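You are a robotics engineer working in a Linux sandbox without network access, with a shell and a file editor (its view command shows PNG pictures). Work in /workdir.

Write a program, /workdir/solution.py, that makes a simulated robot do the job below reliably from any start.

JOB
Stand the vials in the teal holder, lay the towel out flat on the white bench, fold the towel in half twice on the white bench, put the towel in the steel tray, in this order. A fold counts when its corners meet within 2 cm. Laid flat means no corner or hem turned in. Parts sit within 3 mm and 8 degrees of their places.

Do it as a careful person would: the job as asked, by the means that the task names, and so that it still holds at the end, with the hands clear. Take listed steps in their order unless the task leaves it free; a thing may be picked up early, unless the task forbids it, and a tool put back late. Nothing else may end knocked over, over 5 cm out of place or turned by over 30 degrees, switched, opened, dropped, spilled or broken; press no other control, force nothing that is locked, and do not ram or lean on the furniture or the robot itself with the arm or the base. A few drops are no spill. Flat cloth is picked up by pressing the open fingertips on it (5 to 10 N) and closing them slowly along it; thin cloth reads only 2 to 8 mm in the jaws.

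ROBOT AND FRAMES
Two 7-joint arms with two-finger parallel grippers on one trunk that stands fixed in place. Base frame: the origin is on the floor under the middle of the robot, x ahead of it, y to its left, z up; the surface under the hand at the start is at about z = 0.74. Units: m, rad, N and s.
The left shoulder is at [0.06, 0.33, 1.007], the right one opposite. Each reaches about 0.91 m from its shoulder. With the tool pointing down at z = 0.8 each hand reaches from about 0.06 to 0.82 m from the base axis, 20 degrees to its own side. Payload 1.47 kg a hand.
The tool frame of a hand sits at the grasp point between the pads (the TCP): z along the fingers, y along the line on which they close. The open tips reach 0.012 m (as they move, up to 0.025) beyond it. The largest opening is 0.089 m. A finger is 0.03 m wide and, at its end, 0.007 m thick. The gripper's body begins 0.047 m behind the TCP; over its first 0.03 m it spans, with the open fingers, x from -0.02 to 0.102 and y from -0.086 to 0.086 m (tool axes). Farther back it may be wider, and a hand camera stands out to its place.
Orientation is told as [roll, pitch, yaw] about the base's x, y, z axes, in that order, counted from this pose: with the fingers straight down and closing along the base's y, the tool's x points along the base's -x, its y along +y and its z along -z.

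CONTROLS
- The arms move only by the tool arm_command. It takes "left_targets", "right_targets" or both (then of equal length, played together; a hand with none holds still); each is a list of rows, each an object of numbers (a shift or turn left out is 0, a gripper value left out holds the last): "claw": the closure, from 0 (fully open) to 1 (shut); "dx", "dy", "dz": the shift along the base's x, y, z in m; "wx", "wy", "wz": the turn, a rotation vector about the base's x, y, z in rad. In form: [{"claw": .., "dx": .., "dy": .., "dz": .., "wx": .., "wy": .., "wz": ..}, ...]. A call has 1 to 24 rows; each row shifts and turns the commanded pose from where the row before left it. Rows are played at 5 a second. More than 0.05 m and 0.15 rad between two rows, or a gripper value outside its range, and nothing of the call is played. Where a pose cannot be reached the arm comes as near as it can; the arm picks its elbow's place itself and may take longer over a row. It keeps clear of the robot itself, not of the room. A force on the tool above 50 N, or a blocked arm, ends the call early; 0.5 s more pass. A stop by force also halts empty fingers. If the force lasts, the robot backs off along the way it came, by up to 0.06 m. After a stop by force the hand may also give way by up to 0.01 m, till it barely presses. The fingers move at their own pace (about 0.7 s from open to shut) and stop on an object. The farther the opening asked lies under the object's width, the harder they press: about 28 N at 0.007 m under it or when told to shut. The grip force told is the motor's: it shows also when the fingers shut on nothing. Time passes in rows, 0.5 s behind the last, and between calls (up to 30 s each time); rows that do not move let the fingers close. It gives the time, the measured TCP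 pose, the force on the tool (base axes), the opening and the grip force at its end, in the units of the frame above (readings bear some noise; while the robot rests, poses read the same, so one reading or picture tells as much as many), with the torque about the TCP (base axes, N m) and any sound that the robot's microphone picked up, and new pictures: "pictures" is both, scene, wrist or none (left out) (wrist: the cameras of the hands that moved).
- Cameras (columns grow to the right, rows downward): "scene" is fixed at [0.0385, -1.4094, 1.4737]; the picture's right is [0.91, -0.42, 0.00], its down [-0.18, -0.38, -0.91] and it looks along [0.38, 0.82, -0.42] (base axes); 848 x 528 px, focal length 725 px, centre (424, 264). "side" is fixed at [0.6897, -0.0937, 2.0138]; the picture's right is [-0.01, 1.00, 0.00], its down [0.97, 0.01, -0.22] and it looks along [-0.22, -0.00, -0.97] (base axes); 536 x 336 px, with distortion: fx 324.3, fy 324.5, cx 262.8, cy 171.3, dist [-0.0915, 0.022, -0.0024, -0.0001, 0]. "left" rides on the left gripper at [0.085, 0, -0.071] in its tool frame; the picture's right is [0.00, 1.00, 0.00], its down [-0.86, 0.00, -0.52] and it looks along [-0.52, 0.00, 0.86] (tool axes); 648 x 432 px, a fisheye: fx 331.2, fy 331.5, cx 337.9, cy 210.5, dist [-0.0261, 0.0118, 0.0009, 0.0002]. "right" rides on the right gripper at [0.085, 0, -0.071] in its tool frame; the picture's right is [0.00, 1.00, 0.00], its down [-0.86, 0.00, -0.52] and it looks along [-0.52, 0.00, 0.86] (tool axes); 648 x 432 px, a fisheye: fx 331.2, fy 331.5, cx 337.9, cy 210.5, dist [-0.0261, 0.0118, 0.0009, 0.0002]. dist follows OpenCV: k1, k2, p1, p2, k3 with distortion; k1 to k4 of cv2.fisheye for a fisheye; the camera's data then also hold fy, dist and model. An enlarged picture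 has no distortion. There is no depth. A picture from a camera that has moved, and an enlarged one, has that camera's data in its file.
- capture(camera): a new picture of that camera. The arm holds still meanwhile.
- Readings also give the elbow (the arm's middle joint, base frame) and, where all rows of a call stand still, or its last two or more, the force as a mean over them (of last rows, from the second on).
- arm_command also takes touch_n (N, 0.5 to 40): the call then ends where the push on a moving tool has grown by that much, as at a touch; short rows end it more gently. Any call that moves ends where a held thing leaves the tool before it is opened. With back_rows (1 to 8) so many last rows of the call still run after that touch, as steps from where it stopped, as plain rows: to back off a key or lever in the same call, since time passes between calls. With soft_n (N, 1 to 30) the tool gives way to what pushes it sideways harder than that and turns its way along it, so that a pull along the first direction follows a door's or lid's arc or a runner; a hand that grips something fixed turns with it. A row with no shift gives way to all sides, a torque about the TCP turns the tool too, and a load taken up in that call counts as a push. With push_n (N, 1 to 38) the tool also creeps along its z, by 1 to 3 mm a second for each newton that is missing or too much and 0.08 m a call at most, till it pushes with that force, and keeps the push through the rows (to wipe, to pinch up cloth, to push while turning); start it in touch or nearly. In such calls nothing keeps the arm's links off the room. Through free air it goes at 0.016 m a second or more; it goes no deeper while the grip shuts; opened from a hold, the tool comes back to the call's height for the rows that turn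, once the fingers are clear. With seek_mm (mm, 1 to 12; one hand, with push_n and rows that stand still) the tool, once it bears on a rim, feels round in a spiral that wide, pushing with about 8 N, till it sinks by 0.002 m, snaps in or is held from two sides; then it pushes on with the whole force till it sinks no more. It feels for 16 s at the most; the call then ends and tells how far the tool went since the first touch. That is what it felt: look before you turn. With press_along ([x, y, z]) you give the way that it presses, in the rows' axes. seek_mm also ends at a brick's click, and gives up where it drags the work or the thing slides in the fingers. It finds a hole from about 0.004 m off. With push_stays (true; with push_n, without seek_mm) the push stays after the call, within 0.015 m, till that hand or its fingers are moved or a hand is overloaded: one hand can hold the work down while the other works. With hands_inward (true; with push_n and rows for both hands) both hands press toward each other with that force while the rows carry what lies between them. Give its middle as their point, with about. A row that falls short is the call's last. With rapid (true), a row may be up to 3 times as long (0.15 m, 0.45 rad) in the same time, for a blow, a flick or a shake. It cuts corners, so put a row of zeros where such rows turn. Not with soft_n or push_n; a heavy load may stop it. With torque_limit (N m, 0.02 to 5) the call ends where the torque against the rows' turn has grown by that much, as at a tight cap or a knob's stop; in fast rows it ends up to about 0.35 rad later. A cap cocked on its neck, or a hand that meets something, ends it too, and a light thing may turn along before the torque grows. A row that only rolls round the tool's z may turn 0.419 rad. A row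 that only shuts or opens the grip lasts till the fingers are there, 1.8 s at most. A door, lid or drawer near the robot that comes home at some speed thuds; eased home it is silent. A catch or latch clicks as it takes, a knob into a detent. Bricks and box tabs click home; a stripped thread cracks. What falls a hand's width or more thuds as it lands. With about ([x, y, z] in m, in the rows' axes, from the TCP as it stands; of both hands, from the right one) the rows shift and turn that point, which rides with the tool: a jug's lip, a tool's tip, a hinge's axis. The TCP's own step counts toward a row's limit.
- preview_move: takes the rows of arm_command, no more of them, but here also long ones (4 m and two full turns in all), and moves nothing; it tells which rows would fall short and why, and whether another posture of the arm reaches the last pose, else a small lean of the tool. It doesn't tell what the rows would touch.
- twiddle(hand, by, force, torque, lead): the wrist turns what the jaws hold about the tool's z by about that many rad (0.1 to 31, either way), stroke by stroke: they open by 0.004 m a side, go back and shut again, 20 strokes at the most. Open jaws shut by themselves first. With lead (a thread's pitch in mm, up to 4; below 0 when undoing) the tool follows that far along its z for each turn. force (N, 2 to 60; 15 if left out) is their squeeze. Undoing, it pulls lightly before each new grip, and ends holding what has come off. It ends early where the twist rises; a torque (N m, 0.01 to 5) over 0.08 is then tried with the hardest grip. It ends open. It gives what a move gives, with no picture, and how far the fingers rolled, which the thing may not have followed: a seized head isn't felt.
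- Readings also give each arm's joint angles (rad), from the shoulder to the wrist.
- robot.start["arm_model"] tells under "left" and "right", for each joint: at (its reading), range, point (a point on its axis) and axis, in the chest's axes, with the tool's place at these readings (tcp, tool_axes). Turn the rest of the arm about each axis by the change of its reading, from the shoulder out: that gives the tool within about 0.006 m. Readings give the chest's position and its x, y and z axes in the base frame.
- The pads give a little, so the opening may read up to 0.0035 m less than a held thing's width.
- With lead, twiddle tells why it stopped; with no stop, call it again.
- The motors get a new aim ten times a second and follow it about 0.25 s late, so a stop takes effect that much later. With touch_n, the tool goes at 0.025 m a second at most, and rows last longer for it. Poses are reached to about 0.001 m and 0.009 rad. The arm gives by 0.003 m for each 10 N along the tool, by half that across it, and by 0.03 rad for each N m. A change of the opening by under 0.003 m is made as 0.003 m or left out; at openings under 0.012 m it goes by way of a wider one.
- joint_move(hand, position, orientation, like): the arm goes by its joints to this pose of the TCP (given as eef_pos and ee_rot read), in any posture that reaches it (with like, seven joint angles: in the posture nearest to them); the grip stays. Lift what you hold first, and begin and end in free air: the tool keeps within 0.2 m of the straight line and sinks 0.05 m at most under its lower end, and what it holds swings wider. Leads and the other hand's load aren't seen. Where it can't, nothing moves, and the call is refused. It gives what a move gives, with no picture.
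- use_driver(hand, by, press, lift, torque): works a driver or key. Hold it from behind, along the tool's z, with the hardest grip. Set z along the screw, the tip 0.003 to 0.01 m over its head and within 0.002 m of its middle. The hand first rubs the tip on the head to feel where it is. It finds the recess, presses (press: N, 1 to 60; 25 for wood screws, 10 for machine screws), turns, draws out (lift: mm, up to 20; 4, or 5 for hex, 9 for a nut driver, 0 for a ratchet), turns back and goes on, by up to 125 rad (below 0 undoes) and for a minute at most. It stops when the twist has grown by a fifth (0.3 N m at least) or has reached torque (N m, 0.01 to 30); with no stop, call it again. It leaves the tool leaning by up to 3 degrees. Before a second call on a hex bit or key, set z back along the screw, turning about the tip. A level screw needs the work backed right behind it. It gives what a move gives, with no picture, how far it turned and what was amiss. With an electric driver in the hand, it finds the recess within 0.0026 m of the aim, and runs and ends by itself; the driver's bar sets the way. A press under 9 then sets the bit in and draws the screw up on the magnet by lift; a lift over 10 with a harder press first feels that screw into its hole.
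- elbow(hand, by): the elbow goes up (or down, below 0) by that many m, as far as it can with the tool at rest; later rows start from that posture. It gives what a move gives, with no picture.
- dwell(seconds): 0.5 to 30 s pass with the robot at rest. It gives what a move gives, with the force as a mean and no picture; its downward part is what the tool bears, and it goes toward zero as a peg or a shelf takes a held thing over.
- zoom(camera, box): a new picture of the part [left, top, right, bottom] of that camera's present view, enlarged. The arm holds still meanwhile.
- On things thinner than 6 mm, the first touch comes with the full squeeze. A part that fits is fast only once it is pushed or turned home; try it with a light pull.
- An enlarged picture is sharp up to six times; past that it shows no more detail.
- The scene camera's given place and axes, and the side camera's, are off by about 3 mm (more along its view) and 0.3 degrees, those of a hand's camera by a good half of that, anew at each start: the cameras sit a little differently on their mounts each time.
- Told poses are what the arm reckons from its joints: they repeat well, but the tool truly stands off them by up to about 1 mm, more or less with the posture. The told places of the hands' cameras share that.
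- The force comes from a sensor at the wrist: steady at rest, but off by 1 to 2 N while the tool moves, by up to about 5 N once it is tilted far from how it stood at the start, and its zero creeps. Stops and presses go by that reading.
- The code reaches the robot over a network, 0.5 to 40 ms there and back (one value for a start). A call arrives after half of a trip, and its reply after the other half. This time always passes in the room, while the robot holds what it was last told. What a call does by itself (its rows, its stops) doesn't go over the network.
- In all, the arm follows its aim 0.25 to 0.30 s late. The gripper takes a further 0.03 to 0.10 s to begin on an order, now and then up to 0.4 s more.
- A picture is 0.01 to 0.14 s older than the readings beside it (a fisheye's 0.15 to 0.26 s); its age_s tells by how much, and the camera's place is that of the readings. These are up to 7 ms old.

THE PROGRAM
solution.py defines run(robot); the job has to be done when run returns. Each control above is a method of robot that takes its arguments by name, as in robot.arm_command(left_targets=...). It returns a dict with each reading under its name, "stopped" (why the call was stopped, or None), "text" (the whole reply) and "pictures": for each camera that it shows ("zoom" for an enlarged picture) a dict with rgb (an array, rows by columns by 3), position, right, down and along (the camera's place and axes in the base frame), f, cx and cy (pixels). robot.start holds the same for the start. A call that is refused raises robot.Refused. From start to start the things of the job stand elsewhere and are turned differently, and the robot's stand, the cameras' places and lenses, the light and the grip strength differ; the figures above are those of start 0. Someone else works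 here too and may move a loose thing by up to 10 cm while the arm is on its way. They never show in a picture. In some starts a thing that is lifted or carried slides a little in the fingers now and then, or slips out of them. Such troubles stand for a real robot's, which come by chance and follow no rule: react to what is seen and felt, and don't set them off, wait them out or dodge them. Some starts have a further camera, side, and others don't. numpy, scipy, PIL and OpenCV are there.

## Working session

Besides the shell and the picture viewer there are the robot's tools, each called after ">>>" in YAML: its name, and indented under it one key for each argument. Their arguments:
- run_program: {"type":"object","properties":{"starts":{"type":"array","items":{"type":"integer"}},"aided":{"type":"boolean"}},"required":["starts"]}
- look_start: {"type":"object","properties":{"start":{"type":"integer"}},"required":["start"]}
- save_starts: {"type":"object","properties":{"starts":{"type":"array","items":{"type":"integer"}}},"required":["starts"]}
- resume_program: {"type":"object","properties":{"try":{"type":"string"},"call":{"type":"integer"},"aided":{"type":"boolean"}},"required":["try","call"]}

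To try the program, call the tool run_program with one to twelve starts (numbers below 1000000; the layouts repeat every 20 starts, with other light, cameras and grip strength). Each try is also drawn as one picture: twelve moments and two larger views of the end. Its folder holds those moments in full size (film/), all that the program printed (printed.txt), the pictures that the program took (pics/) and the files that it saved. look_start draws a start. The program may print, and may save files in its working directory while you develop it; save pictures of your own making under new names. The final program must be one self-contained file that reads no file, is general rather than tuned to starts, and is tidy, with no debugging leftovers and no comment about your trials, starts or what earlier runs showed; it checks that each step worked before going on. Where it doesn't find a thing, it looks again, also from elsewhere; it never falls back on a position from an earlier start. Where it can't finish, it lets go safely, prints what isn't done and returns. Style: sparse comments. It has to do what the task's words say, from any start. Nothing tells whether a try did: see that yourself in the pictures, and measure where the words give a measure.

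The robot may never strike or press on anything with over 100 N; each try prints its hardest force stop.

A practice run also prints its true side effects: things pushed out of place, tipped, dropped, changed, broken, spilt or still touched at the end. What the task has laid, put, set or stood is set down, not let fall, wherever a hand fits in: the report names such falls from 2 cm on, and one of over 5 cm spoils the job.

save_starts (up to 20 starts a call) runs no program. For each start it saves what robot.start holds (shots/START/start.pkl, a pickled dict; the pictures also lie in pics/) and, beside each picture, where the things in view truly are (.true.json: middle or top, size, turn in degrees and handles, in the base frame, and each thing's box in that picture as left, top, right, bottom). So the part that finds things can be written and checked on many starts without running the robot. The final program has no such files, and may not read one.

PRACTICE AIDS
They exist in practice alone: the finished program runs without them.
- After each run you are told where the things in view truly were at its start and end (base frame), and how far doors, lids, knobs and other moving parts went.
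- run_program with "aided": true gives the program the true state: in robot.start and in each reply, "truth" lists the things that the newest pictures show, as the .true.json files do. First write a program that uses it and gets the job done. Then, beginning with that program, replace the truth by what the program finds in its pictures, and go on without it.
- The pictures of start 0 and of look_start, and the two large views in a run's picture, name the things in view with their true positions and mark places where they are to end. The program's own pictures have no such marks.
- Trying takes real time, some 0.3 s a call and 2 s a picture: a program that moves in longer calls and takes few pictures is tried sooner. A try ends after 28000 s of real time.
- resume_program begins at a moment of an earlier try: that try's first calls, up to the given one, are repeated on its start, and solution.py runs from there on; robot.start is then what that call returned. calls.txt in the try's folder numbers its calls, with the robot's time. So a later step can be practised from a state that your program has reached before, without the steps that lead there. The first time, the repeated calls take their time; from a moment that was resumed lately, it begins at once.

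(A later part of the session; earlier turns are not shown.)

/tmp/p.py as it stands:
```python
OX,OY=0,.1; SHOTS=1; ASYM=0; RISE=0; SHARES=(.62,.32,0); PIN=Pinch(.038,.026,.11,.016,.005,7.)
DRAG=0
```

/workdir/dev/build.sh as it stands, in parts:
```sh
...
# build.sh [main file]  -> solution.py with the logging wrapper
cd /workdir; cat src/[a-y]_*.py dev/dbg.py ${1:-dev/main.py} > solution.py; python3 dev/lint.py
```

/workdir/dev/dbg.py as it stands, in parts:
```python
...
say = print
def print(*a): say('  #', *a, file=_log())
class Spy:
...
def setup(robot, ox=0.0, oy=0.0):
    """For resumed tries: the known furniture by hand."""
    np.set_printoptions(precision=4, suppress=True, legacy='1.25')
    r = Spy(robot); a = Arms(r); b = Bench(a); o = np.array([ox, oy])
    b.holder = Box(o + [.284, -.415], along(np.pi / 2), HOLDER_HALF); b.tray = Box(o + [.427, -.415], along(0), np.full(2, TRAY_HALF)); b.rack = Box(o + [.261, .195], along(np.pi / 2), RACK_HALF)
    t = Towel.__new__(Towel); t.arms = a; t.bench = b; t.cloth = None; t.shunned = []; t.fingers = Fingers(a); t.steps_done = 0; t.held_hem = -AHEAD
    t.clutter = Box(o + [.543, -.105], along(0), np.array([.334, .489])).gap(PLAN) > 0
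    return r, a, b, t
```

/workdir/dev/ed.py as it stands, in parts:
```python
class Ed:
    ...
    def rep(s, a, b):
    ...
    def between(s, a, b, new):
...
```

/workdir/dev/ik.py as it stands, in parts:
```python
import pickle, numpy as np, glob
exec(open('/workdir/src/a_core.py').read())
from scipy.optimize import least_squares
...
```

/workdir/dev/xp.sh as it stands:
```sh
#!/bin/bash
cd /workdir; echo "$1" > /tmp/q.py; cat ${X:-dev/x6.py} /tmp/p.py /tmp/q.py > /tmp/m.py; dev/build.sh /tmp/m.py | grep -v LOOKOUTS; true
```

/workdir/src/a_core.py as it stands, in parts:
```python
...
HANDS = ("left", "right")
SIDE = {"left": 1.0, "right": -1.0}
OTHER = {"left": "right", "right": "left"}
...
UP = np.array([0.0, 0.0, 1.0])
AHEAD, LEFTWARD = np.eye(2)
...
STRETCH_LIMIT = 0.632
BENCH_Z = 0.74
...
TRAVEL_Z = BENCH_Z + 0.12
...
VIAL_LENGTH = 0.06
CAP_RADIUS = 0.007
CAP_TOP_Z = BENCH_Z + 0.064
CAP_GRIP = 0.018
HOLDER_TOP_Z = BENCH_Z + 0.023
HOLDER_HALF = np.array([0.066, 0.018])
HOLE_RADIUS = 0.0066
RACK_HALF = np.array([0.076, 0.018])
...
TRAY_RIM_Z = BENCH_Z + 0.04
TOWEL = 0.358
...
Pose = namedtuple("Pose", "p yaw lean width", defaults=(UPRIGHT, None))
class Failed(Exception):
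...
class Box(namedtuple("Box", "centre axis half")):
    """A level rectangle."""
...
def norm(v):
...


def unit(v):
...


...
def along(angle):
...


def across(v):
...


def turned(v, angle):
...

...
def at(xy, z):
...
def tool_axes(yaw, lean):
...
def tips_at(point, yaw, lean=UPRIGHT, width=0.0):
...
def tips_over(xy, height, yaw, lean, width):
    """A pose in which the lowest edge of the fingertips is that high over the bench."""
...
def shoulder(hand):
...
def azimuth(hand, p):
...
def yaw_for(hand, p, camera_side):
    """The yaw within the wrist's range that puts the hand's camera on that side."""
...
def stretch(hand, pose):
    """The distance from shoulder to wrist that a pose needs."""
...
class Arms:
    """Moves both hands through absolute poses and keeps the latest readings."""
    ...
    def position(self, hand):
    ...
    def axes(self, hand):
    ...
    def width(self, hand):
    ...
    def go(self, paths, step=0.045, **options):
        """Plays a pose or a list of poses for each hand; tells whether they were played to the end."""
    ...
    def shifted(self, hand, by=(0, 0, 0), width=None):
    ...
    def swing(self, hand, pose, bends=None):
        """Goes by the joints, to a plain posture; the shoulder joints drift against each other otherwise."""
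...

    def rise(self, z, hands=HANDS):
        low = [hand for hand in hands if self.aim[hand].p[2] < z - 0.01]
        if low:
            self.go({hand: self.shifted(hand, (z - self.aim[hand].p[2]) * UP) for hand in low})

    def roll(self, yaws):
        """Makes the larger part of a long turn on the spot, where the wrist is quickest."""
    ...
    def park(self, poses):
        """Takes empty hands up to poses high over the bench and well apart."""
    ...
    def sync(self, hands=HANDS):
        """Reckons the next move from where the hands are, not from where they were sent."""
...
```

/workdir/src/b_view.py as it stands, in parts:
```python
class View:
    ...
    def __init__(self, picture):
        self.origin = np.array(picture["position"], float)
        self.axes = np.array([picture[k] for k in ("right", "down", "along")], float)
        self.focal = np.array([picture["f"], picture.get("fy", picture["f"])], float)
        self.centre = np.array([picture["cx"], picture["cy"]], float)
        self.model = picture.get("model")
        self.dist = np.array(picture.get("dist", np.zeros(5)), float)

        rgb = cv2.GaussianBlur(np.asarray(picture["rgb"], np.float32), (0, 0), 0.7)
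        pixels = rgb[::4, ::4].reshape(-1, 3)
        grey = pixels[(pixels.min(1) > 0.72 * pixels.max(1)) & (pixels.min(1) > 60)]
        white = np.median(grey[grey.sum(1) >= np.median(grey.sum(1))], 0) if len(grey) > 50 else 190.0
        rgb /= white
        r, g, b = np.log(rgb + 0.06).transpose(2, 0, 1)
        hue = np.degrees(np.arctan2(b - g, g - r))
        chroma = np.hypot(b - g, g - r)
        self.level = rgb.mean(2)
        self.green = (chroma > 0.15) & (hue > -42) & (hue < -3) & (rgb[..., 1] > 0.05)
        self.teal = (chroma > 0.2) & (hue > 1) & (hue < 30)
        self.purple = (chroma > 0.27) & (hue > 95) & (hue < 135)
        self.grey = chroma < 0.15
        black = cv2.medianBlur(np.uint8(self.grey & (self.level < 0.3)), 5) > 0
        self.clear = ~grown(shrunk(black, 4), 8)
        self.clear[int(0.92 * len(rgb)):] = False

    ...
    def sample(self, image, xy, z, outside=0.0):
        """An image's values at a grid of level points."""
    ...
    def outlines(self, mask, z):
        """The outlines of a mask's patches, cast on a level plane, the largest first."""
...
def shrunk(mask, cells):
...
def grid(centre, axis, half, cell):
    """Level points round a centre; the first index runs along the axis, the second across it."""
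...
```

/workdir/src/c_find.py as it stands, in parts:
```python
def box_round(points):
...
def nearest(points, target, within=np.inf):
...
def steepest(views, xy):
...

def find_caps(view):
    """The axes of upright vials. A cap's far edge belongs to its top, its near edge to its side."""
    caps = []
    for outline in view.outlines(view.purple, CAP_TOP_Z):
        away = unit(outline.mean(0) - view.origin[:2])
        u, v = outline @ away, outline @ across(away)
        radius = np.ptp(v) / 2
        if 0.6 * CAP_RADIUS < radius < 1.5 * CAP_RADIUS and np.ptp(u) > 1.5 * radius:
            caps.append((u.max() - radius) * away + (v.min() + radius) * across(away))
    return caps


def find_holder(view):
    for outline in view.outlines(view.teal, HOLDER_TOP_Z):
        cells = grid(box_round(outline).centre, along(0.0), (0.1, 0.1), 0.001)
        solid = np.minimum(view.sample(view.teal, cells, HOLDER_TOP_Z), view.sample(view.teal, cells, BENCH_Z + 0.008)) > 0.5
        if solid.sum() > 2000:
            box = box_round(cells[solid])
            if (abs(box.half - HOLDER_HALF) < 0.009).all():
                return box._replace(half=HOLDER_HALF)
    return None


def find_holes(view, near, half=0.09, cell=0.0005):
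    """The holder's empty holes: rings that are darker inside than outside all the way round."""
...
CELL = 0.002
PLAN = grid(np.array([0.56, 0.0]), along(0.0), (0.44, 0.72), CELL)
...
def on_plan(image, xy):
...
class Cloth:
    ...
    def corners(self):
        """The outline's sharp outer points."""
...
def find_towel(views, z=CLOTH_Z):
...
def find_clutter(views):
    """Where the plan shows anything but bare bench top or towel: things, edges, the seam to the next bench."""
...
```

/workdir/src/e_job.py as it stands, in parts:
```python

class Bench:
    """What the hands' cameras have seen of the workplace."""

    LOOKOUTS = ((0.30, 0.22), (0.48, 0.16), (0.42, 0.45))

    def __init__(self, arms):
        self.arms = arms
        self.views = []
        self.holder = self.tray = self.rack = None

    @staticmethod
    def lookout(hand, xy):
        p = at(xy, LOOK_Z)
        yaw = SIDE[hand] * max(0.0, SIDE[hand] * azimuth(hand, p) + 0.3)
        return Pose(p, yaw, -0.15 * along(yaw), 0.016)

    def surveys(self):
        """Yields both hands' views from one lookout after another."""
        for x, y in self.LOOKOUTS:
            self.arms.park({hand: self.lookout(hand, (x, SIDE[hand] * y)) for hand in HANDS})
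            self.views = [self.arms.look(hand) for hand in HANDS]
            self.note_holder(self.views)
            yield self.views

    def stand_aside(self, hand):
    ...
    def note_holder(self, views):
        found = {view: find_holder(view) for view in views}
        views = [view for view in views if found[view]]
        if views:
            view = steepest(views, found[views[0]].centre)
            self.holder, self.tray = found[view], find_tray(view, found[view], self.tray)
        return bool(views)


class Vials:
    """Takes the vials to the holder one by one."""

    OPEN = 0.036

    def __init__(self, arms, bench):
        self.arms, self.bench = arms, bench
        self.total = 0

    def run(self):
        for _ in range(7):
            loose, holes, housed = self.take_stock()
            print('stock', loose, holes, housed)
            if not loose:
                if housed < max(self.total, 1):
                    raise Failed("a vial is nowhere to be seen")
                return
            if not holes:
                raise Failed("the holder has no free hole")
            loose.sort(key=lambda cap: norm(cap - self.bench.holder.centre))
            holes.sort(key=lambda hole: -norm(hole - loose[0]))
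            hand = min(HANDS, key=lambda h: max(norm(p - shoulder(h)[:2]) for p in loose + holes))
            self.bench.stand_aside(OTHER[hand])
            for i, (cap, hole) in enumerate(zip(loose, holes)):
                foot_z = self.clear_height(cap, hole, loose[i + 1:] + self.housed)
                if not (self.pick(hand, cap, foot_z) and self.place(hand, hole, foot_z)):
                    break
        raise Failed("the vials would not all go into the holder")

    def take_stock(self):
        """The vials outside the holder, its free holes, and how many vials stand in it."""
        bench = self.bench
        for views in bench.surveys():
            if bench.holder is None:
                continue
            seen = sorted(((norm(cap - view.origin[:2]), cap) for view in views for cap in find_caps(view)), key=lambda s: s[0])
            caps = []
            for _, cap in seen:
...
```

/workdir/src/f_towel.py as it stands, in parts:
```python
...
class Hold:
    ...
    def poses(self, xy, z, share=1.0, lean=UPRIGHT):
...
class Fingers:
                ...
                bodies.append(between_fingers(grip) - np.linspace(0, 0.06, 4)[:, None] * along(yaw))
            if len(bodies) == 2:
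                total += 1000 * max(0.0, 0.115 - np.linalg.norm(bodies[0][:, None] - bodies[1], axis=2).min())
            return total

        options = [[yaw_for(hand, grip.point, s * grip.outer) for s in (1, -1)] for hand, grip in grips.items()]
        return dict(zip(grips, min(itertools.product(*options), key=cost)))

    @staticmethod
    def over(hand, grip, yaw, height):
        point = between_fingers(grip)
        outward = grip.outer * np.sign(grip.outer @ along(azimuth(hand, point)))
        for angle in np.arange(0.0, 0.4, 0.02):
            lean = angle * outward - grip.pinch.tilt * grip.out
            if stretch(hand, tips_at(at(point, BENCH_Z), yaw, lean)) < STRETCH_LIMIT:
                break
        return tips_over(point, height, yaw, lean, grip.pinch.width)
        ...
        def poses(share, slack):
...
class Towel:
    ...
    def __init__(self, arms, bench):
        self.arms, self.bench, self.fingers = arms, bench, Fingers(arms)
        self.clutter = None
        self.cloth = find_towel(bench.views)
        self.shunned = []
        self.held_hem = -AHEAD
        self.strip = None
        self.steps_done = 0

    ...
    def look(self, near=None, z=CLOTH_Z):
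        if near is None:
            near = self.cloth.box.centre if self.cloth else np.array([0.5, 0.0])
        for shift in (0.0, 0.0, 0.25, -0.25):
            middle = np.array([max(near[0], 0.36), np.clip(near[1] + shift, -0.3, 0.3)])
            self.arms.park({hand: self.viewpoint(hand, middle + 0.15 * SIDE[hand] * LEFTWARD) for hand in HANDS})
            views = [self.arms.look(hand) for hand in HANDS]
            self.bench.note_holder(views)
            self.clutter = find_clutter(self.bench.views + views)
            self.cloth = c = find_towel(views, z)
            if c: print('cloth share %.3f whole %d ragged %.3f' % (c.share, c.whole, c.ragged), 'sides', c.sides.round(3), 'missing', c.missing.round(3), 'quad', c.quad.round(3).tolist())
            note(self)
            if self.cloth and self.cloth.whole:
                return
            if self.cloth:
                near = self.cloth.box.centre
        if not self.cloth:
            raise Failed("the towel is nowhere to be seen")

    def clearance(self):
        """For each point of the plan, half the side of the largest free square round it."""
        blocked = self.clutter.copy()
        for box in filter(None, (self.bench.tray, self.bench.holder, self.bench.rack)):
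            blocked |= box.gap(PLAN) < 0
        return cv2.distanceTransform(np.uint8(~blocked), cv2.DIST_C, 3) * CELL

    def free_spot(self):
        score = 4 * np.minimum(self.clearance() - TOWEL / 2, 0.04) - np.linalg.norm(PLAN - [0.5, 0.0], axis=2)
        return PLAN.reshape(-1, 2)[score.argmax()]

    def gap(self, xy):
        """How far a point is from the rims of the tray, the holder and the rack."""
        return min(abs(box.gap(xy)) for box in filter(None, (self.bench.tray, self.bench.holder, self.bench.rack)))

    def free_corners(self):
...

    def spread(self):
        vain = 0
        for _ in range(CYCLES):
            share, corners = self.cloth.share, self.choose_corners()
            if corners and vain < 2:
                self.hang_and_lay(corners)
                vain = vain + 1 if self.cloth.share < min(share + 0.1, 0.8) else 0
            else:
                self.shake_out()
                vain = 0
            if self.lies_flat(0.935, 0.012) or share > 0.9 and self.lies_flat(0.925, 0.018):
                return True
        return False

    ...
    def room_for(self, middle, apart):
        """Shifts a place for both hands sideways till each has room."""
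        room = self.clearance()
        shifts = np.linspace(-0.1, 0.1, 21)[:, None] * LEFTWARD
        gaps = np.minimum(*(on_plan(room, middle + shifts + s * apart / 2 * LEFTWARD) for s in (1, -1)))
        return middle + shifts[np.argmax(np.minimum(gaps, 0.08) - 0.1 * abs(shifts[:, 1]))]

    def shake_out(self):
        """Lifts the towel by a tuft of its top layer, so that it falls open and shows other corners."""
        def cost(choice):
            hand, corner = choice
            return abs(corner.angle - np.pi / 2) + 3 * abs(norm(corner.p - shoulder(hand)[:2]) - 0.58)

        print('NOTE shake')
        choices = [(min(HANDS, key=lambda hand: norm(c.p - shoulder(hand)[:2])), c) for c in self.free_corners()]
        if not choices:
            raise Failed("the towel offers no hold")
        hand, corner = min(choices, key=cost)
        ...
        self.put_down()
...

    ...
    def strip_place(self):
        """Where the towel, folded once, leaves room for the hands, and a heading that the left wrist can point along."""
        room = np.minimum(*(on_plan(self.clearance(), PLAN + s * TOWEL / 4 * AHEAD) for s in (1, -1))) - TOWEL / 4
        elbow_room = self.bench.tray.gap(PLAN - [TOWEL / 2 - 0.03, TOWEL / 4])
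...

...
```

View /workdir/view/s.png

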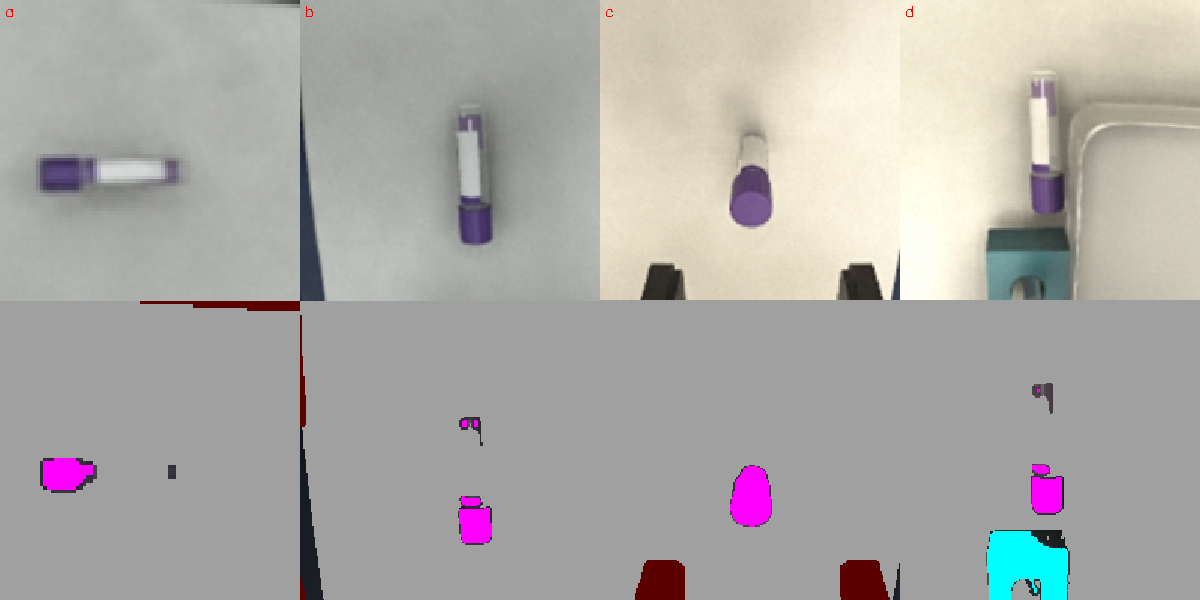

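```bash
cd /workdir && python3 - <<'E'
import sys; sys.path.insert(0,'dev')
from ed import Ed
e=Ed('src/a_core.py')
e.rep("CAP_GRIP = 0.018\n","CAP_GRIP = 0.018\nLYING_Z = BENCH_Z + CAP_RADIUS\n")
e.rep("    def rise(self, z, hands=HANDS):",'''    def travel(self, hand, poses, step=0.045):
        """Goes through poses in free air; if a joint runs into its stop, ends by way of a plain posture."""
        goal = poses[-1]
        if not self.go({hand: poses + [goal]}, step) and not self.state["stopped"]:
            self.rise(goal.p[2] + 0.1, [hand])
            self.swing(hand, goal._replace(p=goal.p + 0.1 * UP))
            self.go({hand: [goal, goal]}, step)
        return norm(self.position(hand) - goal.p) < 0.008

    def rise(self, z, hands=HANDS):''')
e=Ed('src/b_view.py')
e.rep("        self.green =","        self.violet = np.maximum(np.minimum(r, b) - g, 0.0)\n        self.green =")
e=Ed('src/c_find.py')
e.between("def find_caps","def find_holder",'''def find_caps(view, top_z=CAP_TOP_Z):
    """The axes of the vials, if they are upright. A cap's far edge belongs to its top, its near edge to its side."""
    caps = []
    for outline in view.outlines(view.purple, top_z):
        away = unit(outline.mean(0) - view.origin[:2])
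        u, v = outline @ away, outline @ across(away)
        radius = np.ptp(v) / 2
        if 0.6 * CAP_RADIUS < radius < 1.8 * CAP_RADIUS and np.ptp(u) > 1.2 * CAP_RADIUS:
            caps.append((u.max() - radius) * away + (v.min() + radius) * across(away))
    return caps


def find_fallen(views, near):
    """A cap that two views show at the bench's height, and the way from it to the vial's foot."""
    def tint(way):
        body = grid(cap + 0.035 * way, way, (0.018, 0.005), 0.001)
        return sum(view.sample(np.minimum(view.violet, 0.08), body, LYING_Z).mean() for view in views)

    cells = grid(near, AHEAD, (0.09, 0.09), 0.001)
    core = cells[shrunk(np.minimum(*(view.sample(view.purple, cells, LYING_Z) for view in views)) > 0.5, 3)]
    if len(core) < 25:
        return None
    cap = np.median(core, 0)
    return cap, max(map(along, np.arange(0.0, 2 * np.pi, 0.04)), key=tint)


''')
e=Ed('src/e_job.py')
e.between("class Bench","    @staticmethod",'''class Bench:
    """What the hands' cameras have seen of the workplace."""

    def __init__(self, arms):
        self.arms = arms
        self.views = []
        self.holder = self.tray = self.rack = self.clutter = None

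''')
e.rep("for x, y in self.LOOKOUTS:","for x, y in ((0.30, 0.22), (0.48, 0.16), (0.42, 0.45)):")
e.between("        return bool(views)\n",None,'''        return bool(views)

    def furniture(self):
        return [box for box in (self.tray, self.holder, self.rack) if box]

    def clearance(self, *obstacles):
        """For each point of the plan, half the side of the largest free square round it."""
        blocked = find_clutter(self.views) if self.clutter is None else self.clutter.copy()
        for box in self.furniture() + list(obstacles):
            blocked |= box.gap(PLAN) < 0
        return cv2.distanceTransform(np.uint8(~blocked), cv2.DIST_C, 3) * CELL

    def free_spot(self, room, near, *obstacles):
        score = 4 * np.minimum(self.clearance(*obstacles), room) - np.linalg.norm(PLAN - near, axis=2)
        return PLAN.reshape(-1, 2)[score.argmax()]


def hand_for(points):
    return min(HANDS, key=lambda hand: max(norm(p - shoulder(hand)[:2]) for p in points))


class Vials:
    """Takes the vials to the holder one by one."""

    def __init__(self, arms, bench):
        self.arms, self.bench = arms, bench
        self.total = 0
        self.housed = []
        self.foot = None

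    def run(self):
        for _ in range(9):
            loose, holes = self.take_stock()
            print('stock', loose, holes, len(self.housed))
            if len(self.housed) >= max(self.total, 1) and not (loose and holes):
                return
            if not loose or not holes:
                raise Failed("the holder shows no free hole" if loose else "a vial is nowhere to be seen")
            if any(self.bench.rack.gap(cap) > 0 and self.stand_up(cap) for cap in loose):
                continue
            loose.sort(key=lambda cap: norm(cap - self.bench.holder.centre))
            holes.sort(key=lambda hole: -norm(hole - loose[0]))
            hand = hand_for(loose + holes)
            self.bench.stand_aside(OTHER[hand])
            for i, (cap, hole) in enumerate(zip(loose, holes)):
                foot_z = self.clear_height(cap, hole, loose[i + 1:] + self.housed)
                if not (self.pick(hand, cap, foot_z) and self.place(hand, hole, foot_z)):
                    self.put_down(hand)
                    break
        raise Failed("the vials would not all go into the holder")

    def take_stock(self):
        """The vials outside the holder, and its free holes."""
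        bench = self.bench
        for views in bench.surveys():
            if bench.holder is None:
                continue
            seen = sorted(((norm(cap - view.origin[:2]), cap) for view in views for cap in find_caps(view)), key=lambda s: s[0])
            caps = []
            for _, cap in seen:
                if nearest(caps, cap, 0.03) is None:
                    caps.append(cap)
            loose = [cap for cap in caps if bench.holder.gap(cap) > -0.005]
            self.housed = [cap for cap in caps if bench.holder.gap(cap) <= -0.005]
            holes = find_holes(steepest(views, bench.holder.centre), bench.holder.centre)
            if caps and bool(loose) == bool(holes) and len(caps) >= self.total:
                break
        if bench.holder is None:
            raise Failed("the teal holder is nowhere to be seen")
        if bench.rack is None and loose:
            bench.rack = Box(np.mean(loose, 0), box_round(loose).axis if len(loose) > 1 else LEFTWARD, RACK_HALF)
        self.total = self.total or len(caps)
        return loose, holes

    def clear_height(self, start, end, caps):
        """How high the vial's foot has to travel to pass over what is on the way."""
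        way = Box((start + end) / 2, unit(end - start), np.array([norm(end - start) / 2, 0.03]))
        cells = grid(*way, 0.005)
        towel = any(view.sample(view.green, cells, TRAY_RIM_Z).mean() > 0.003 for view in self.bench.views)
        return CAP_TOP_Z + 0.03 if towel or any(way.gap(cap) < 0 for cap in caps) else TRAY_RIM_Z + 0.012

    def free_spot(self):
        cloth = find_towel(self.bench.views)
        return self.bench.free_spot(0.15, [0.43, 0.0], *([cloth.box] if cloth else []))

    def holding(self, hand):
        return 0.008 < self.arms.width(hand) < 0.018 and self.arms.state[hand + "_grip_force"] > 4

    def foot_at(self, xy, z, yaw, lean):
        return Pose(at(xy, z) - tool_axes(yaw, lean) @ self.foot, yaw, lean)

    def grasp(self, hand, foot):
        """Shuts the jaws and notes where the vial's foot is in the tool's frame."""
        arms = self.arms
        arms.go({hand: arms.shifted(hand, width=0.0)})
        self.foot = arms.axes(hand).T @ (foot - arms.position(hand)) * [1, 0, 1]
        return self.holding(hand)

    def release(self, hand):
        self.arms.go({hand: self.arms.shifted(hand, width=VIAL_OPEN)})
        self.arms.go({hand: self.arms.shifted(hand, 0.06 * UP)}, step=0.02)

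    def pick(self, hand, cap, foot_z):
        arms, bench = self.arms, self.bench
        top = CAP_TOP_Z if min(bench.rack.gap(cap), bench.tray.gap(cap)) < 0 else BENCH_Z + VIAL_LENGTH
        side = bench.rack.axis * np.sign(bench.rack.axis @ (cap - shoulder(hand)[:2]))
        yaw = yaw_for(hand, cap, side)
        for lean in np.arange(0.0, 0.6, 0.05)[:, None] * side:
            hover = tips_at(at(cap, top + 0.05), yaw, lean, VIAL_OPEN)
            if stretch(hand, hover) < STRETCH_LIMIT:
                break
        if not arms.travel(hand, [hover._replace(p=hover.p - at(0.04 * side, -0.03)), hover]):
            return False
        cap = nearest(find_caps(arms.look(hand), top), cap, 0.02)
        print('cap', cap, lean)
        if cap is None:
            return False
        arms.sync([hand])
        arms.go({hand: [tips_at(at(cap + 0.01 * lean, z), yaw, lean, 2 * CAP_RADIUS)._replace(width=VIAL_OPEN)
                        for z in (top + 0.015, top - CAP_GRIP)]}, step=0.02)
        if self.grasp(hand, at(cap, top - VIAL_LENGTH)):
            arms.go({hand: arms.shifted(hand, (foot_z - top + VIAL_LENGTH) * UP)}, step=0.012)
        return self.holding(hand)

    def place(self, hand, hole, foot_z):
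        """Sights the hole from just beyond it; if the holder has moved, backs off for a wider view."""
        arms, held = self.arms, self.arms.aim[hand]
        yaw = min((yaw_for(hand, hole, s * self.bench.holder.axis) for s in (1, -1)), key=lambda y: abs(y - held.yaw))
        lean, past = turned(held.lean, yaw - held.yaw), 0.02
        for _ in range(4):
            hover = self.foot_at(hole + past * along(yaw), foot_z, yaw, lean)
            arms.rise(hover.p[2], [hand])
            if not (arms.travel(hand, [hover], 0.035) and self.holding(hand)):
                break
            found = nearest(find_holes(arms.look(hand), hole, 0.13), hole)
            print('hole', found)
            if found is not None and past > 0 and norm(found - hole) < 0.015:
                return self.insert(hand, self.foot_at(found, CAP_TOP_Z - VIAL_LENGTH, yaw, lean))
            hole, past = (hole, -0.08) if found is None else (found, 0.02)
            foot_z = CAP_TOP_Z + 0.015
        return False

    def insert(self, hand, seat):
        def above(height):
            return seat._replace(p=seat.p + height * UP)

        def short():
            return arms.position(hand)[2] - seat.p[2]

        arms = self.arms
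        arms.sync([hand])
        if not arms.travel(hand, [above(short()), above(0.036)], 0.02):
            return False
        arms.sync([hand])
        for _ in range(3):
            arms.go({hand: [above(min(0.03, short())), above(0.001)]}, step=0.003, touch_n=5.0)
            print('short', arms.position(hand) - seat.p)
            if short() < 0.008:
                break
        else:
            arms.go({hand: [arms.aim[hand]] * 2}, push_n=6.0, seek_mm=5.0, press_along=[0, 0, -1])
        if short() > 0.014:
            return False
        self.release(hand)
        return True

    def put_down(self, hand):
        """Stands a vial that is still in the hand on the bench."""
        arms = self.arms
        if self.holding(hand):
            spot, (_, yaw, lean, _) = self.free_spot(), arms.aim[hand]
            hover = self.foot_at(spot, CAP_TOP_Z + 0.03, yaw, lean)
            arms.rise(hover.p[2], [hand])
            arms.travel(hand, [hover, self.foot_at(spot, BENCH_Z + 0.02, yaw, lean)], 0.03)
            arms.sync([hand])
            arms.go({hand: self.foot_at(spot, BENCH_Z - 0.004, yaw, lean)}, step=0.002, touch_n=2.5)
        self.release(hand)

    def stand_up(self, near):
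        """If the vial there has fallen, lays it where there is room, takes it aslant and tips it upright."""
        def over(cap, way, height, slant=0.0, width=None):
            return tips_over(cap, height, yaw_for(hand, cap, way), slant * way, 2 * CAP_RADIUS)._replace(width=width)

        arms, spot = self.arms, self.free_spot()
        hand = hand_for([near, spot])
        self.bench.stand_aside(OTHER[hand])
        views = []
        for shift in (-0.06, 0.06):
            arms.park({hand: over(near + shift * AHEAD, SIDE[hand] * LEFTWARD, 0.15, width=0.026)})
            views.append(arms.look(hand))
        fallen = find_fallen(views, near)
        print('fallen', fallen)
        if fallen is None:
            return False
        arms.roll({hand: over(*fallen, 0.1).yaw})
        arms.travel(hand, [over(*fallen, 0.12), over(*fallen, 0.07)])
        arms.sync([hand])
        arms.go({hand: [over(*fallen, 0.05), over(*fallen, 0.001)]}, step=0.005, touch_n=5.0)
        if self.grasp(hand, at(fallen[0], BENCH_Z)):
            way = SIDE[hand] * across(along(azimuth(hand, spot)))
            arms.rise(TRAVEL_Z + 0.02, [hand])
            arms.roll({hand: over(spot, way, 0.1).yaw})
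            if arms.travel(hand, [over(spot, way, 0.11), over(spot, way, 0.012)], 0.03) and self.holding(hand):
                arms.sync([hand])
                arms.go({hand: over(spot, way, 0.001)}, step=0.003)
                arms.go({hand: arms.shifted(hand, width=0.022)})
                arms.go({hand: [over(spot + 0.012 * slant * way, way, 0.003, slant) for slant in np.linspace(0.0, VIAL_SLANT, 8)]})
                arms.go({hand: over(spot + 0.012 * way, way, 0.0, VIAL_SLANT)}, step=0.001, touch_n=3.0)
                if self.grasp(hand, at(spot + (VIAL_LENGTH - 0.008) * way, LYING_Z - 0.002)):
                    arms.go({hand: [over(spot, way, 0.03, VIAL_SLANT), over(spot, way, 0.13, VIAL_SLANT - 1.53)]}, step=0.02)
        self.put_down(hand)
        return True
''')
e=Ed('src/a_core.py')
e.rep("CAP_RADIUS = 0.007\n","VIAL_OPEN = 0.036\nVIAL_SLANT = 0.88\nCAP_RADIUS = 0.007\n")
e=Ed('src/f_towel.py')
e.rep("        self.clutter = None\n","")
e.rep("self.clutter = find_clutter","self.bench.clutter = find_clutter")
e.between("    def clearance(self):","    def spread",'''    def free_spot(self):
        return self.bench.free_spot(TOWEL / 2 + 0.04, [0.5, 0.0])

    def free_corners(self):
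        """The outline's corners that fingers can get down to."""
        return [c for c in self.cloth.corners() if all(abs(box.gap(c.p - 0.02 * c.out)) > 0.03 for box in self.bench.furniture())]

''')
e.rep("on_plan(self.clearance(), PLAN","on_plan(self.bench.clearance(), PLAN")
e.rep("room = self.clearance()","room = self.bench.clearance()")
e.rep("choices = [(min(HANDS, key=lambda hand: norm(c.p - shoulder(hand)[:2])), c) for c in self.free_corners()]","choices = [(hand_for([c.p]), c) for c in self.free_corners()]")
e=Ed('dev/dbg.py')
e.rep("t.clutter =","b.clutter =")
E
cat > dev/main.py <<'E'

def run(robot):
    np.set_printoptions(precision=4, suppress=True, legacy='1.25')
    r = Spy(robot); a = Arms(r); b = Bench(a); v = Vials(a, b)
    if RACK: b.rack = Box(np.array(RACK), LEFTWARD, RACK_HALF); v.total = 3
    try:
        v.run(); say('vials done')
    except Failed as e:
        say('FAILED', e)
E
echo "" > /tmp/p.py; X=dev/main.py dev/xp.sh "RACK=(.261,.195)"; cat runs/045_start348/calls.txt | sed -n 30,33p | cut -c1-100
```

```text
30 49.6 s arm_command
31 52.7 s arm_command
32 55.9 s arm_command
33 55.9 s capture
```

>>> resume_program:
  try: "045_start348"
  call: 31
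  aided: true

```text
start 348: the program ran to its end; ended at 149 s after 59 calls; force stops 0; side effects: none; picture: runs/077_start348/film.png
truly, at the start (base frame, m): spore vial middle [0.261, 0.24, 0.774], turned -90.0 degrees; spore vial middle [0.261, 0.195, 0.774], turned -90.0 degrees; spore vial middle [0.261, 0.15, 0.774], turned -90.0 degrees; towel middle [0.473, 0.19, 0.761], its own corners [[0.473, 0.168, 0.741], [0.423, 0.067, 0.75], [0.546, 0.221, 0.741], [0.496, 0.336, 0.741]], 24% lying open; white bench top [0.543, -0.105, 0.74], turned -90.0 degrees; tray top [0.427, -0.415, 0.744], turned -90.0 degrees; steel tray middle [0.409, -0.415, 0.76], turned -90.0 degrees
truly, at the end (base frame, m): spore vial middle [0.284, -0.371, 0.774], turned 133.0 degrees; spore vial middle [0.284, -0.415, 0.774], turned -77.0 degrees; spore vial middle [0.283, -0.46, 0.774], turned -78.0 degrees; towel middle [0.473, 0.19, 0.761], its own corners [[0.473, 0.168, 0.741], [0.423, 0.067, 0.75], [0.546, 0.221, 0.741], [0.496, 0.336, 0.741]], 24% lying open; white bench top [0.543, -0.105, 0.74], turned -90.0 degrees; tray top [0.427, -0.415, 0.744], turned -90.0 degrees; steel tray middle [0.409, -0.415, 0.76], turned -90.0 degrees
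vials done
```

```bash
cd /workdir && sed -E 's/ j7 \S+//g; s/arm_command [0-9]+s//; s/\[\[0.473.*//' runs/077_start348/log.txt | cut -c1-150 | sed -n 7,62p
```

```text
6  t=63.0 R n6 [0.2075,-0.1776,0.9151] r[0.0,0.0,0.37] F[-0.4,0.0,0.1] w0.0258 g0 
7  t=66.3 R n14 [0.2072,-0.1768,0.9151] r[-0.0,0.0,1.57] F[0.0,0.6,0.3] w0.0258 g0 
8  t=67.2 R n2 [0.2073,-0.1771,0.9151] r[0.0,0.0,1.57] F[-0.4,0.4,-0.2] w0.0258 g0 
9 capture 1s {'camera': 'right'} 
10  t=68.6 R n4 [0.327,-0.1775,0.9158] r[0.0,0.0,1.57] F[-0.1,0.2,-0.1] w0.0258 g0 
11 joint_move 1s t=70.5 L n0 [0.38,0.6201,1.1404] r[0.0,0.15,1.04] F[0.0,0.5,-0.2] w0.0156 g0 R n0 [0.3277,-0.1777,0.9145] r[0.0,0.0,1.57] F[0.1,0.4,0
12 capture 1s {'camera': 'right'} 
  # fallen (array([ 0.2765, -0.1685]), array([-0.0691,  0.9976]))
13  t=73.2 R n9 [0.3273,-0.1776,0.9147] r[0.0,0.0,-1.5] F[0.7,0.1,-0.2] w0.0258 g0 
14  t=74.8 R n5 [0.2758,-0.1686,0.8355] r[0.0,0.0,-1.5] F[0.0,-0.1,-0.1] w0.0258 g0 
15  t=78.3 R n15 [0.2769,-0.1685,0.7658] r[0.0,0.0,-1.5] F[0.1,0.0,0.2] w0.0258 g0 {'touch_n': 5.0}
16  t=79.2 R n1 [0.2769,-0.1686,0.7658] r[0.0,0.0,-1.5] F[0.0,0.2,0.1] w0.0143 g22 
17  t=80.3 R n3 [0.277,-0.1686,0.8797] r[0.0,0.0,-1.5] F[0.4,0.0,0.0] w0.0139 g22 
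18  t=82.4 R n8 [0.2769,-0.1682,0.8794] r[-0.0,0.0,2.09] F[-0.4,0.1,-0.2] w0.0139 g22 
19  t=85.2 R n11 [0.4364,-0.1121,0.777] r[-0.0,0.0,2.1] F[-0.3,0.2,0.0] w0.0139 g22 
20  t=86.5 R n4 [0.4361,-0.112,0.7659] r[-0.0,0.0,2.1] F[-0.1,0.2,0.0] w0.0139 g22 
21  t=87.4 R n1 [0.4362,-0.112,0.766] r[-0.0,0.0,2.1] F[-0.1,0.0,0.0] w0.0221 g0 
22  t=89.6 R n8 [0.4318,-0.1045,0.7705] r[-0.0,0.88,2.1] F[-0.1,0.3,-1.0] w0.0221 g0 
23  t=91.3 R n4 [0.4325,-0.1054,0.7676] r[0.0,0.88,2.1] F[-0.7,0.1,0.1] w0.0221 g0 {'touch_n': 3.0} !! stopped in row 4 (right hand): the force on the
24  t=92.2 R n1 [0.4325,-0.1054,0.7676] r[0.0,0.88,2.1] F[-0.8,0.2,0.0] w0.0139 g22 
25  t=95.5 R n13 [0.4439,-0.1252,0.8987] r[0.0,-0.65,2.1] F[0.1,0.1,0.1] w0.0139 g22 
26  t=97.3 R n5 [0.4458,-0.1299,0.82] r[0.0,-0.65,2.09] F[-0.1,0.1,-0.1] w0.0139 g22 
27  t=100.2 R n12 [0.4461,-0.1293,0.8007] r[0.0,-0.65,2.09] F[-0.1,0.4,0.5] w0.0139 g22 {'touch_n': 2.5} !! stopped in row 12 (right hand): the force 
28  t=101.1 R n1 [0.4461,-0.1292,0.8007] r[0.0,-0.65,2.09] F[-0.1,0.3,-0.1] w0.0360 g0 
29  t=102.2 R n3 [0.4459,-0.1293,0.8612] r[0.0,-0.65,2.09] F[-0.5,0.7,0.0] w0.0360 g0 
30  t=105.5 L n10 [0.3001,0.2207,1.1398] r[0.0,0.15,0.0] F[-0.1,0.1,-0.2] w0.0156 g0 R n10 [0.3002,-0.2205,1.14] r[0.0,0.0,2.05] F[-0.1,0.5,0.1] w0.01
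31  t=108.2 R n11 [0.3003,-0.2207,1.1395] r[-0.01,-0.0,-0.26] F[0.0,0.1,0.0] w0.0160 g0 
32  t=110.3 L n4 [0.2999,0.2196,1.14] r[0.0,0.15,0.0] F[0.3,0.8,-0.1] w0.0156 g0 R n4 [0.2999,-0.2201,1.1396] r[-0.0,0.15,-0.0] F[-0.3,0.2,-0.2] w0.01
33 capture 1s {'camera': 'left'} 
34 capture 1s {'camera': 'right'} 
  # stock [array([ 0.4336, -0.1166])] [array([ 0.2837, -0.3724])] 2
35  t=113.6 L n11 [0.3802,0.62,1.1408] r[0.0,0.14,1.03] F[0.2,0.5,-0.3] w0.0156 g0 
36 joint_move 2s t=115.6 L n0 [0.3803,0.62,1.1398] r[0.0,0.15,1.03] F[0.3,1.2,-0.3] w0.0156 g0 R n0 [0.2999,-0.2201,1.1396] r[-0.0,0.15,-0.0] F[0.1,0.
37  t=117.5 R n6 [0.3731,-0.1177,0.9146] r[-0.0,0.0,0.17] F[0.4,0.1,-0.3] w0.0258 g0 
38  t=120.6 R n13 [0.3743,-0.1174,0.915] r[-0.0,-0.0,1.57] F[0.0,0.2,-0.1] w0.0258 g0 
39  t=121.5 R n2 [0.3742,-0.1173,0.9151] r[-0.0,-0.0,1.58] F[0.1,0.1,-0.3] w0.0258 g0 
40 capture 1s {'camera': 'right'} 
41  t=122.9 R n4 [0.4941,-0.1173,0.9147] r[0.0,-0.0,1.58] F[-0.1,0.1,-0.3] w0.0258 g0 
42 capture 1s {'camera': 'right'} 
  # fallen None
43  t=123.9 L n2 [0.38,0.62,1.1401] r[0.0,0.15,1.03] F[0.1,0.7,-0.3] w0.0156 g0 
44 joint_move 1s t=125.9 L n0 [0.3801,0.6202,1.14] r[0.0,0.15,1.03] F[-0.1,0.8,-0.7] w0.0156 g0 R n0 [0.4942,-0.1173,0.9146] r[-0.0,-0.0,1.58] F[0.1,0
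45  t=131.2 R n24 [0.4349,-0.1167,0.8738] r[-0.0,-0.0,-1.57] F[0.1,0.2,-0.2] w0.0360 g0 
46  t=131.9 R n1 [0.4346,-0.117,0.8737] r[-0.0,-0.0,-1.57] F[0.2,0.1,0.1] w0.0360 g0 
47 capture 1s {'camera': 'right'} 
  # cap [ 0.4354 -0.1126] [0. 0.]
48  t=133.3 R n4 [0.435,-0.1123,0.8072] r[-0.0,-0.0,-1.57] F[0.6,0.0,0.0] w0.0360 g0 
49  t=134.4 R n1 [0.435,-0.1123,0.807] r[0.0,0.0,-1.57] F[0.2,0.4,0.1] w0.0143 g22 
50  t=135.9 R n5 [0.4354,-0.1128,0.8589] r[0.0,0.0,-1.57] F[0.0,0.3,0.0] w0.0143 g22 
51  t=138.7 R n11 [0.283,-0.3915,0.8592] r[0.0,0.0,-1.57] F[0.3,0.5,-0.1] w0.0143 g22 
52 capture 2s {'camera': 'right'} 
  # hole [ 0.2832 -0.3704]
53  t=140.2 R n4 [0.2834,-0.3697,0.847] r[0.0,0.0,-1.57] F[0.1,0.7,0.0] w0.0143 g22 
54  t=143.4 R n13 [0.2835,-0.3705,0.8118] r[-0.0,-0.01,-1.57] F[0.0,0.4,-0.2] w0.0143 g22 {'touch_n': 5.0}
  # short [ 0.0003 -0.0005  0.0008]
55  t=144.3 R n1 [0.2835,-0.3705,0.8118] r[-0.0,-0.01,-1.57] F[0.1,0.3,0.0] w0.0360 g0 
```

View /workdir/runs/077_start348/film.png

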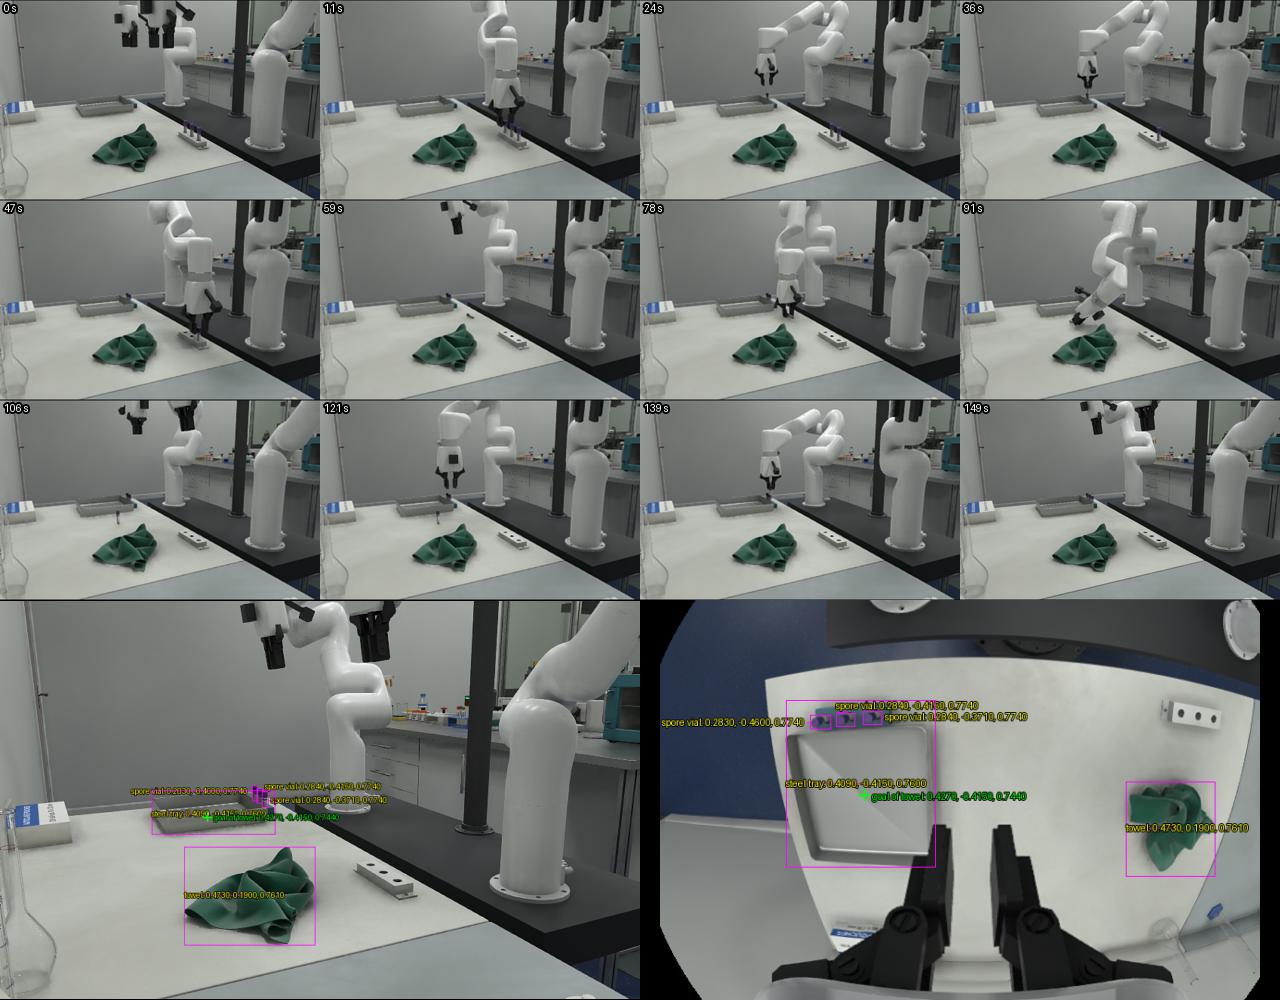

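```bash
cd /workdir && sed -i 's/for shift in (-0.06, 0.06):/for shift in (0.08, -0.04):/' src/e_job.py; X=dev/main.py dev/xp.sh "RACK=(.311,.345)"
```

```text
(no output)
```

>>> resume_program:
  try: "070_start479"
  call: 24

```text
start 479: the program ran to its end; ended at 116 s after 45 calls; force stops 0; side effects: none; picture: runs/078_start479/film.png
truly, at the start (base frame, m): spore vial middle [0.311, 0.39, 0.774], turned -90.0 degrees; spore vial middle [0.311, 0.345, 0.774], turned -90.0 degrees; spore vial middle [0.311, 0.3, 0.774], turned -90.0 degrees; towel middle [0.523, 0.34, 0.761], its own corners [[0.523, 0.318, 0.741], [0.473, 0.217, 0.75], [0.596, 0.371, 0.741], [0.546, 0.486, 0.741]], 24% lying open; white bench top [0.593, 0.045, 0.74], turned -90.0 degrees; tray top [0.477, -0.265, 0.744], turned -90.0 degrees; steel tray middle [0.459, -0.265, 0.76], turned -90.0 degrees
truly, at the end (base frame, m): spore vial middle [0.334, -0.22, 0.774], turned -101.0 degrees; spore vial middle [0.333, -0.265, 0.774], turned -79.0 degrees; spore vial middle [0.335, -0.31, 0.774], turned -90.0 degrees; towel middle [0.523, 0.34, 0.761], its own corners [[0.523, 0.318, 0.741], [0.473, 0.217, 0.75], [0.596, 0.371, 0.741], [0.546, 0.486, 0.741]], 24% lying open; white bench top [0.593, 0.045, 0.74], turned -90.0 degrees; tray top [0.477, -0.265, 0.744], turned -90.0 degrees; steel tray middle [0.459, -0.265, 0.76], turned -90.0 degrees
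vials done
```

>>> resume_program:
  try: "070_start479"
  call: 47

```text
start 479: the program ran to its end; ended at 107 s after 11 calls; force stops 0; side effects: none; picture: runs/079_start479/film.png
truly, at the start (base frame, m): spore vial middle [0.311, 0.39, 0.774], turned -90.0 degrees; spore vial middle [0.311, 0.345, 0.774], turned -90.0 degrees; spore vial middle [0.311, 0.3, 0.774], turned -90.0 degrees; towel middle [0.523, 0.34, 0.761], its own corners [[0.523, 0.318, 0.741], [0.473, 0.217, 0.75], [0.596, 0.371, 0.741], [0.546, 0.486, 0.741]], 24% lying open; white bench top [0.593, 0.045, 0.74], turned -90.0 degrees; tray top [0.477, -0.265, 0.744], turned -90.0 degrees; steel tray middle [0.459, -0.265, 0.76], turned -90.0 degrees
truly, at the end (base frame, m): spore vial middle [0.311, 0.39, 0.774], turned -90.0 degrees; spore vial middle [0.346, -0.292, 0.794], turned -88.0 degrees; spore vial middle [0.346, -0.312, 0.774], turned -87.0 degrees; towel middle [0.523, 0.34, 0.761], its own corners [[0.523, 0.318, 0.741], [0.473, 0.217, 0.75], [0.596, 0.371, 0.741], [0.546, 0.486, 0.741]], 24% lying open; white bench top [0.593, 0.045, 0.74], turned -90.0 degrees; tray top [0.489, -0.264, 0.744], turned -89.0 degrees; steel tray middle [0.471, -0.265, 0.76], turned -89.0 degrees
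FAILED the holder shows no free hole
```

```bash
cd /workdir && for d in $(ls -dt runs/0* | head -2 | tac); do echo $d; grep -E "#|!!|joint_move" $d/log.txt | sed -E 's/ j7 \S+//g; s/arm_command [0-9]+s//' | cut -c1-170 | head -40; done
```

```text
runs/078_start479
  # stock [array([0.3099, 0.3901]), array([ 0.3222, -0.0232])] [array([ 0.3342, -0.2673]), array([ 0.3342, -0.2223])] 1
7 joint_move 2s t=54.7 L n0 [0.2997,0.2197,1.1404] r[0.01,0.15,0.0] F[-0.2,0.0,-0.1] w0.0160 g0 R n0 [0.3801,-0.62,1.1397] r[0.0,0.15,-1.04] F[0.1,0.1,0.0] w0.0157 g0 {'h
11 joint_move 3s t=64.2 L n0 [0.4021,-0.0234,0.9151] r[0.0,0.0,-1.57] F[0.1,0.3,0.1] w0.0259 g0 R n0 [0.3799,-0.62,1.1399] r[0.0,0.15,-1.04] F[0.0,-0.1,-0.2] w0.0157 g0 {
  # fallen None
16 joint_move 2s t=68.4 L n0 [0.2819,-0.0225,0.9147] r[0.0,-0.01,-1.57] F[-0.2,0.1,-0.2] w0.0259 g0 R n0 [0.3798,-0.6201,1.14] r[-0.01,0.15,-1.04] F[0.0,-0.1,-0.2] w0.015
  # cap [ 0.3241 -0.0208] [-0. -0.]
  # hole [ 0.3327 -0.2658]
  # short [ 0.0008 -0.0004  0.0004]
  # cap [0.3108 0.3919] [0. 0.]
  # hole [ 0.3332 -0.2173]
  # short [-0.0002 -0.0003  0.0004]
  # stock [] [] 3
runs/079_start479
1  t=96.2 L n1 [0.3329,-0.3355,0.845] r[0.0,0.0,1.57] F[-0.3,0.1,-0.3] w0.0360 g0  !! left hand out of reach,approached as far as the arm can: row 1 (row 1: the arm is st
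6 joint_move 2s t=104.6 L n0 [0.4801,0.1601,1.1395] r[0.0,0.15,0.0] F[-0.3,0.1,0.1] w0.0160 g0 R n0 [0.4804,-0.1595,1.14] r[0.01,0.14,-0.01] F[-0.2,0.0,0.1] w0.0157 g0 {'
  # stock [array([0.3102, 0.3905])] [] 1
```

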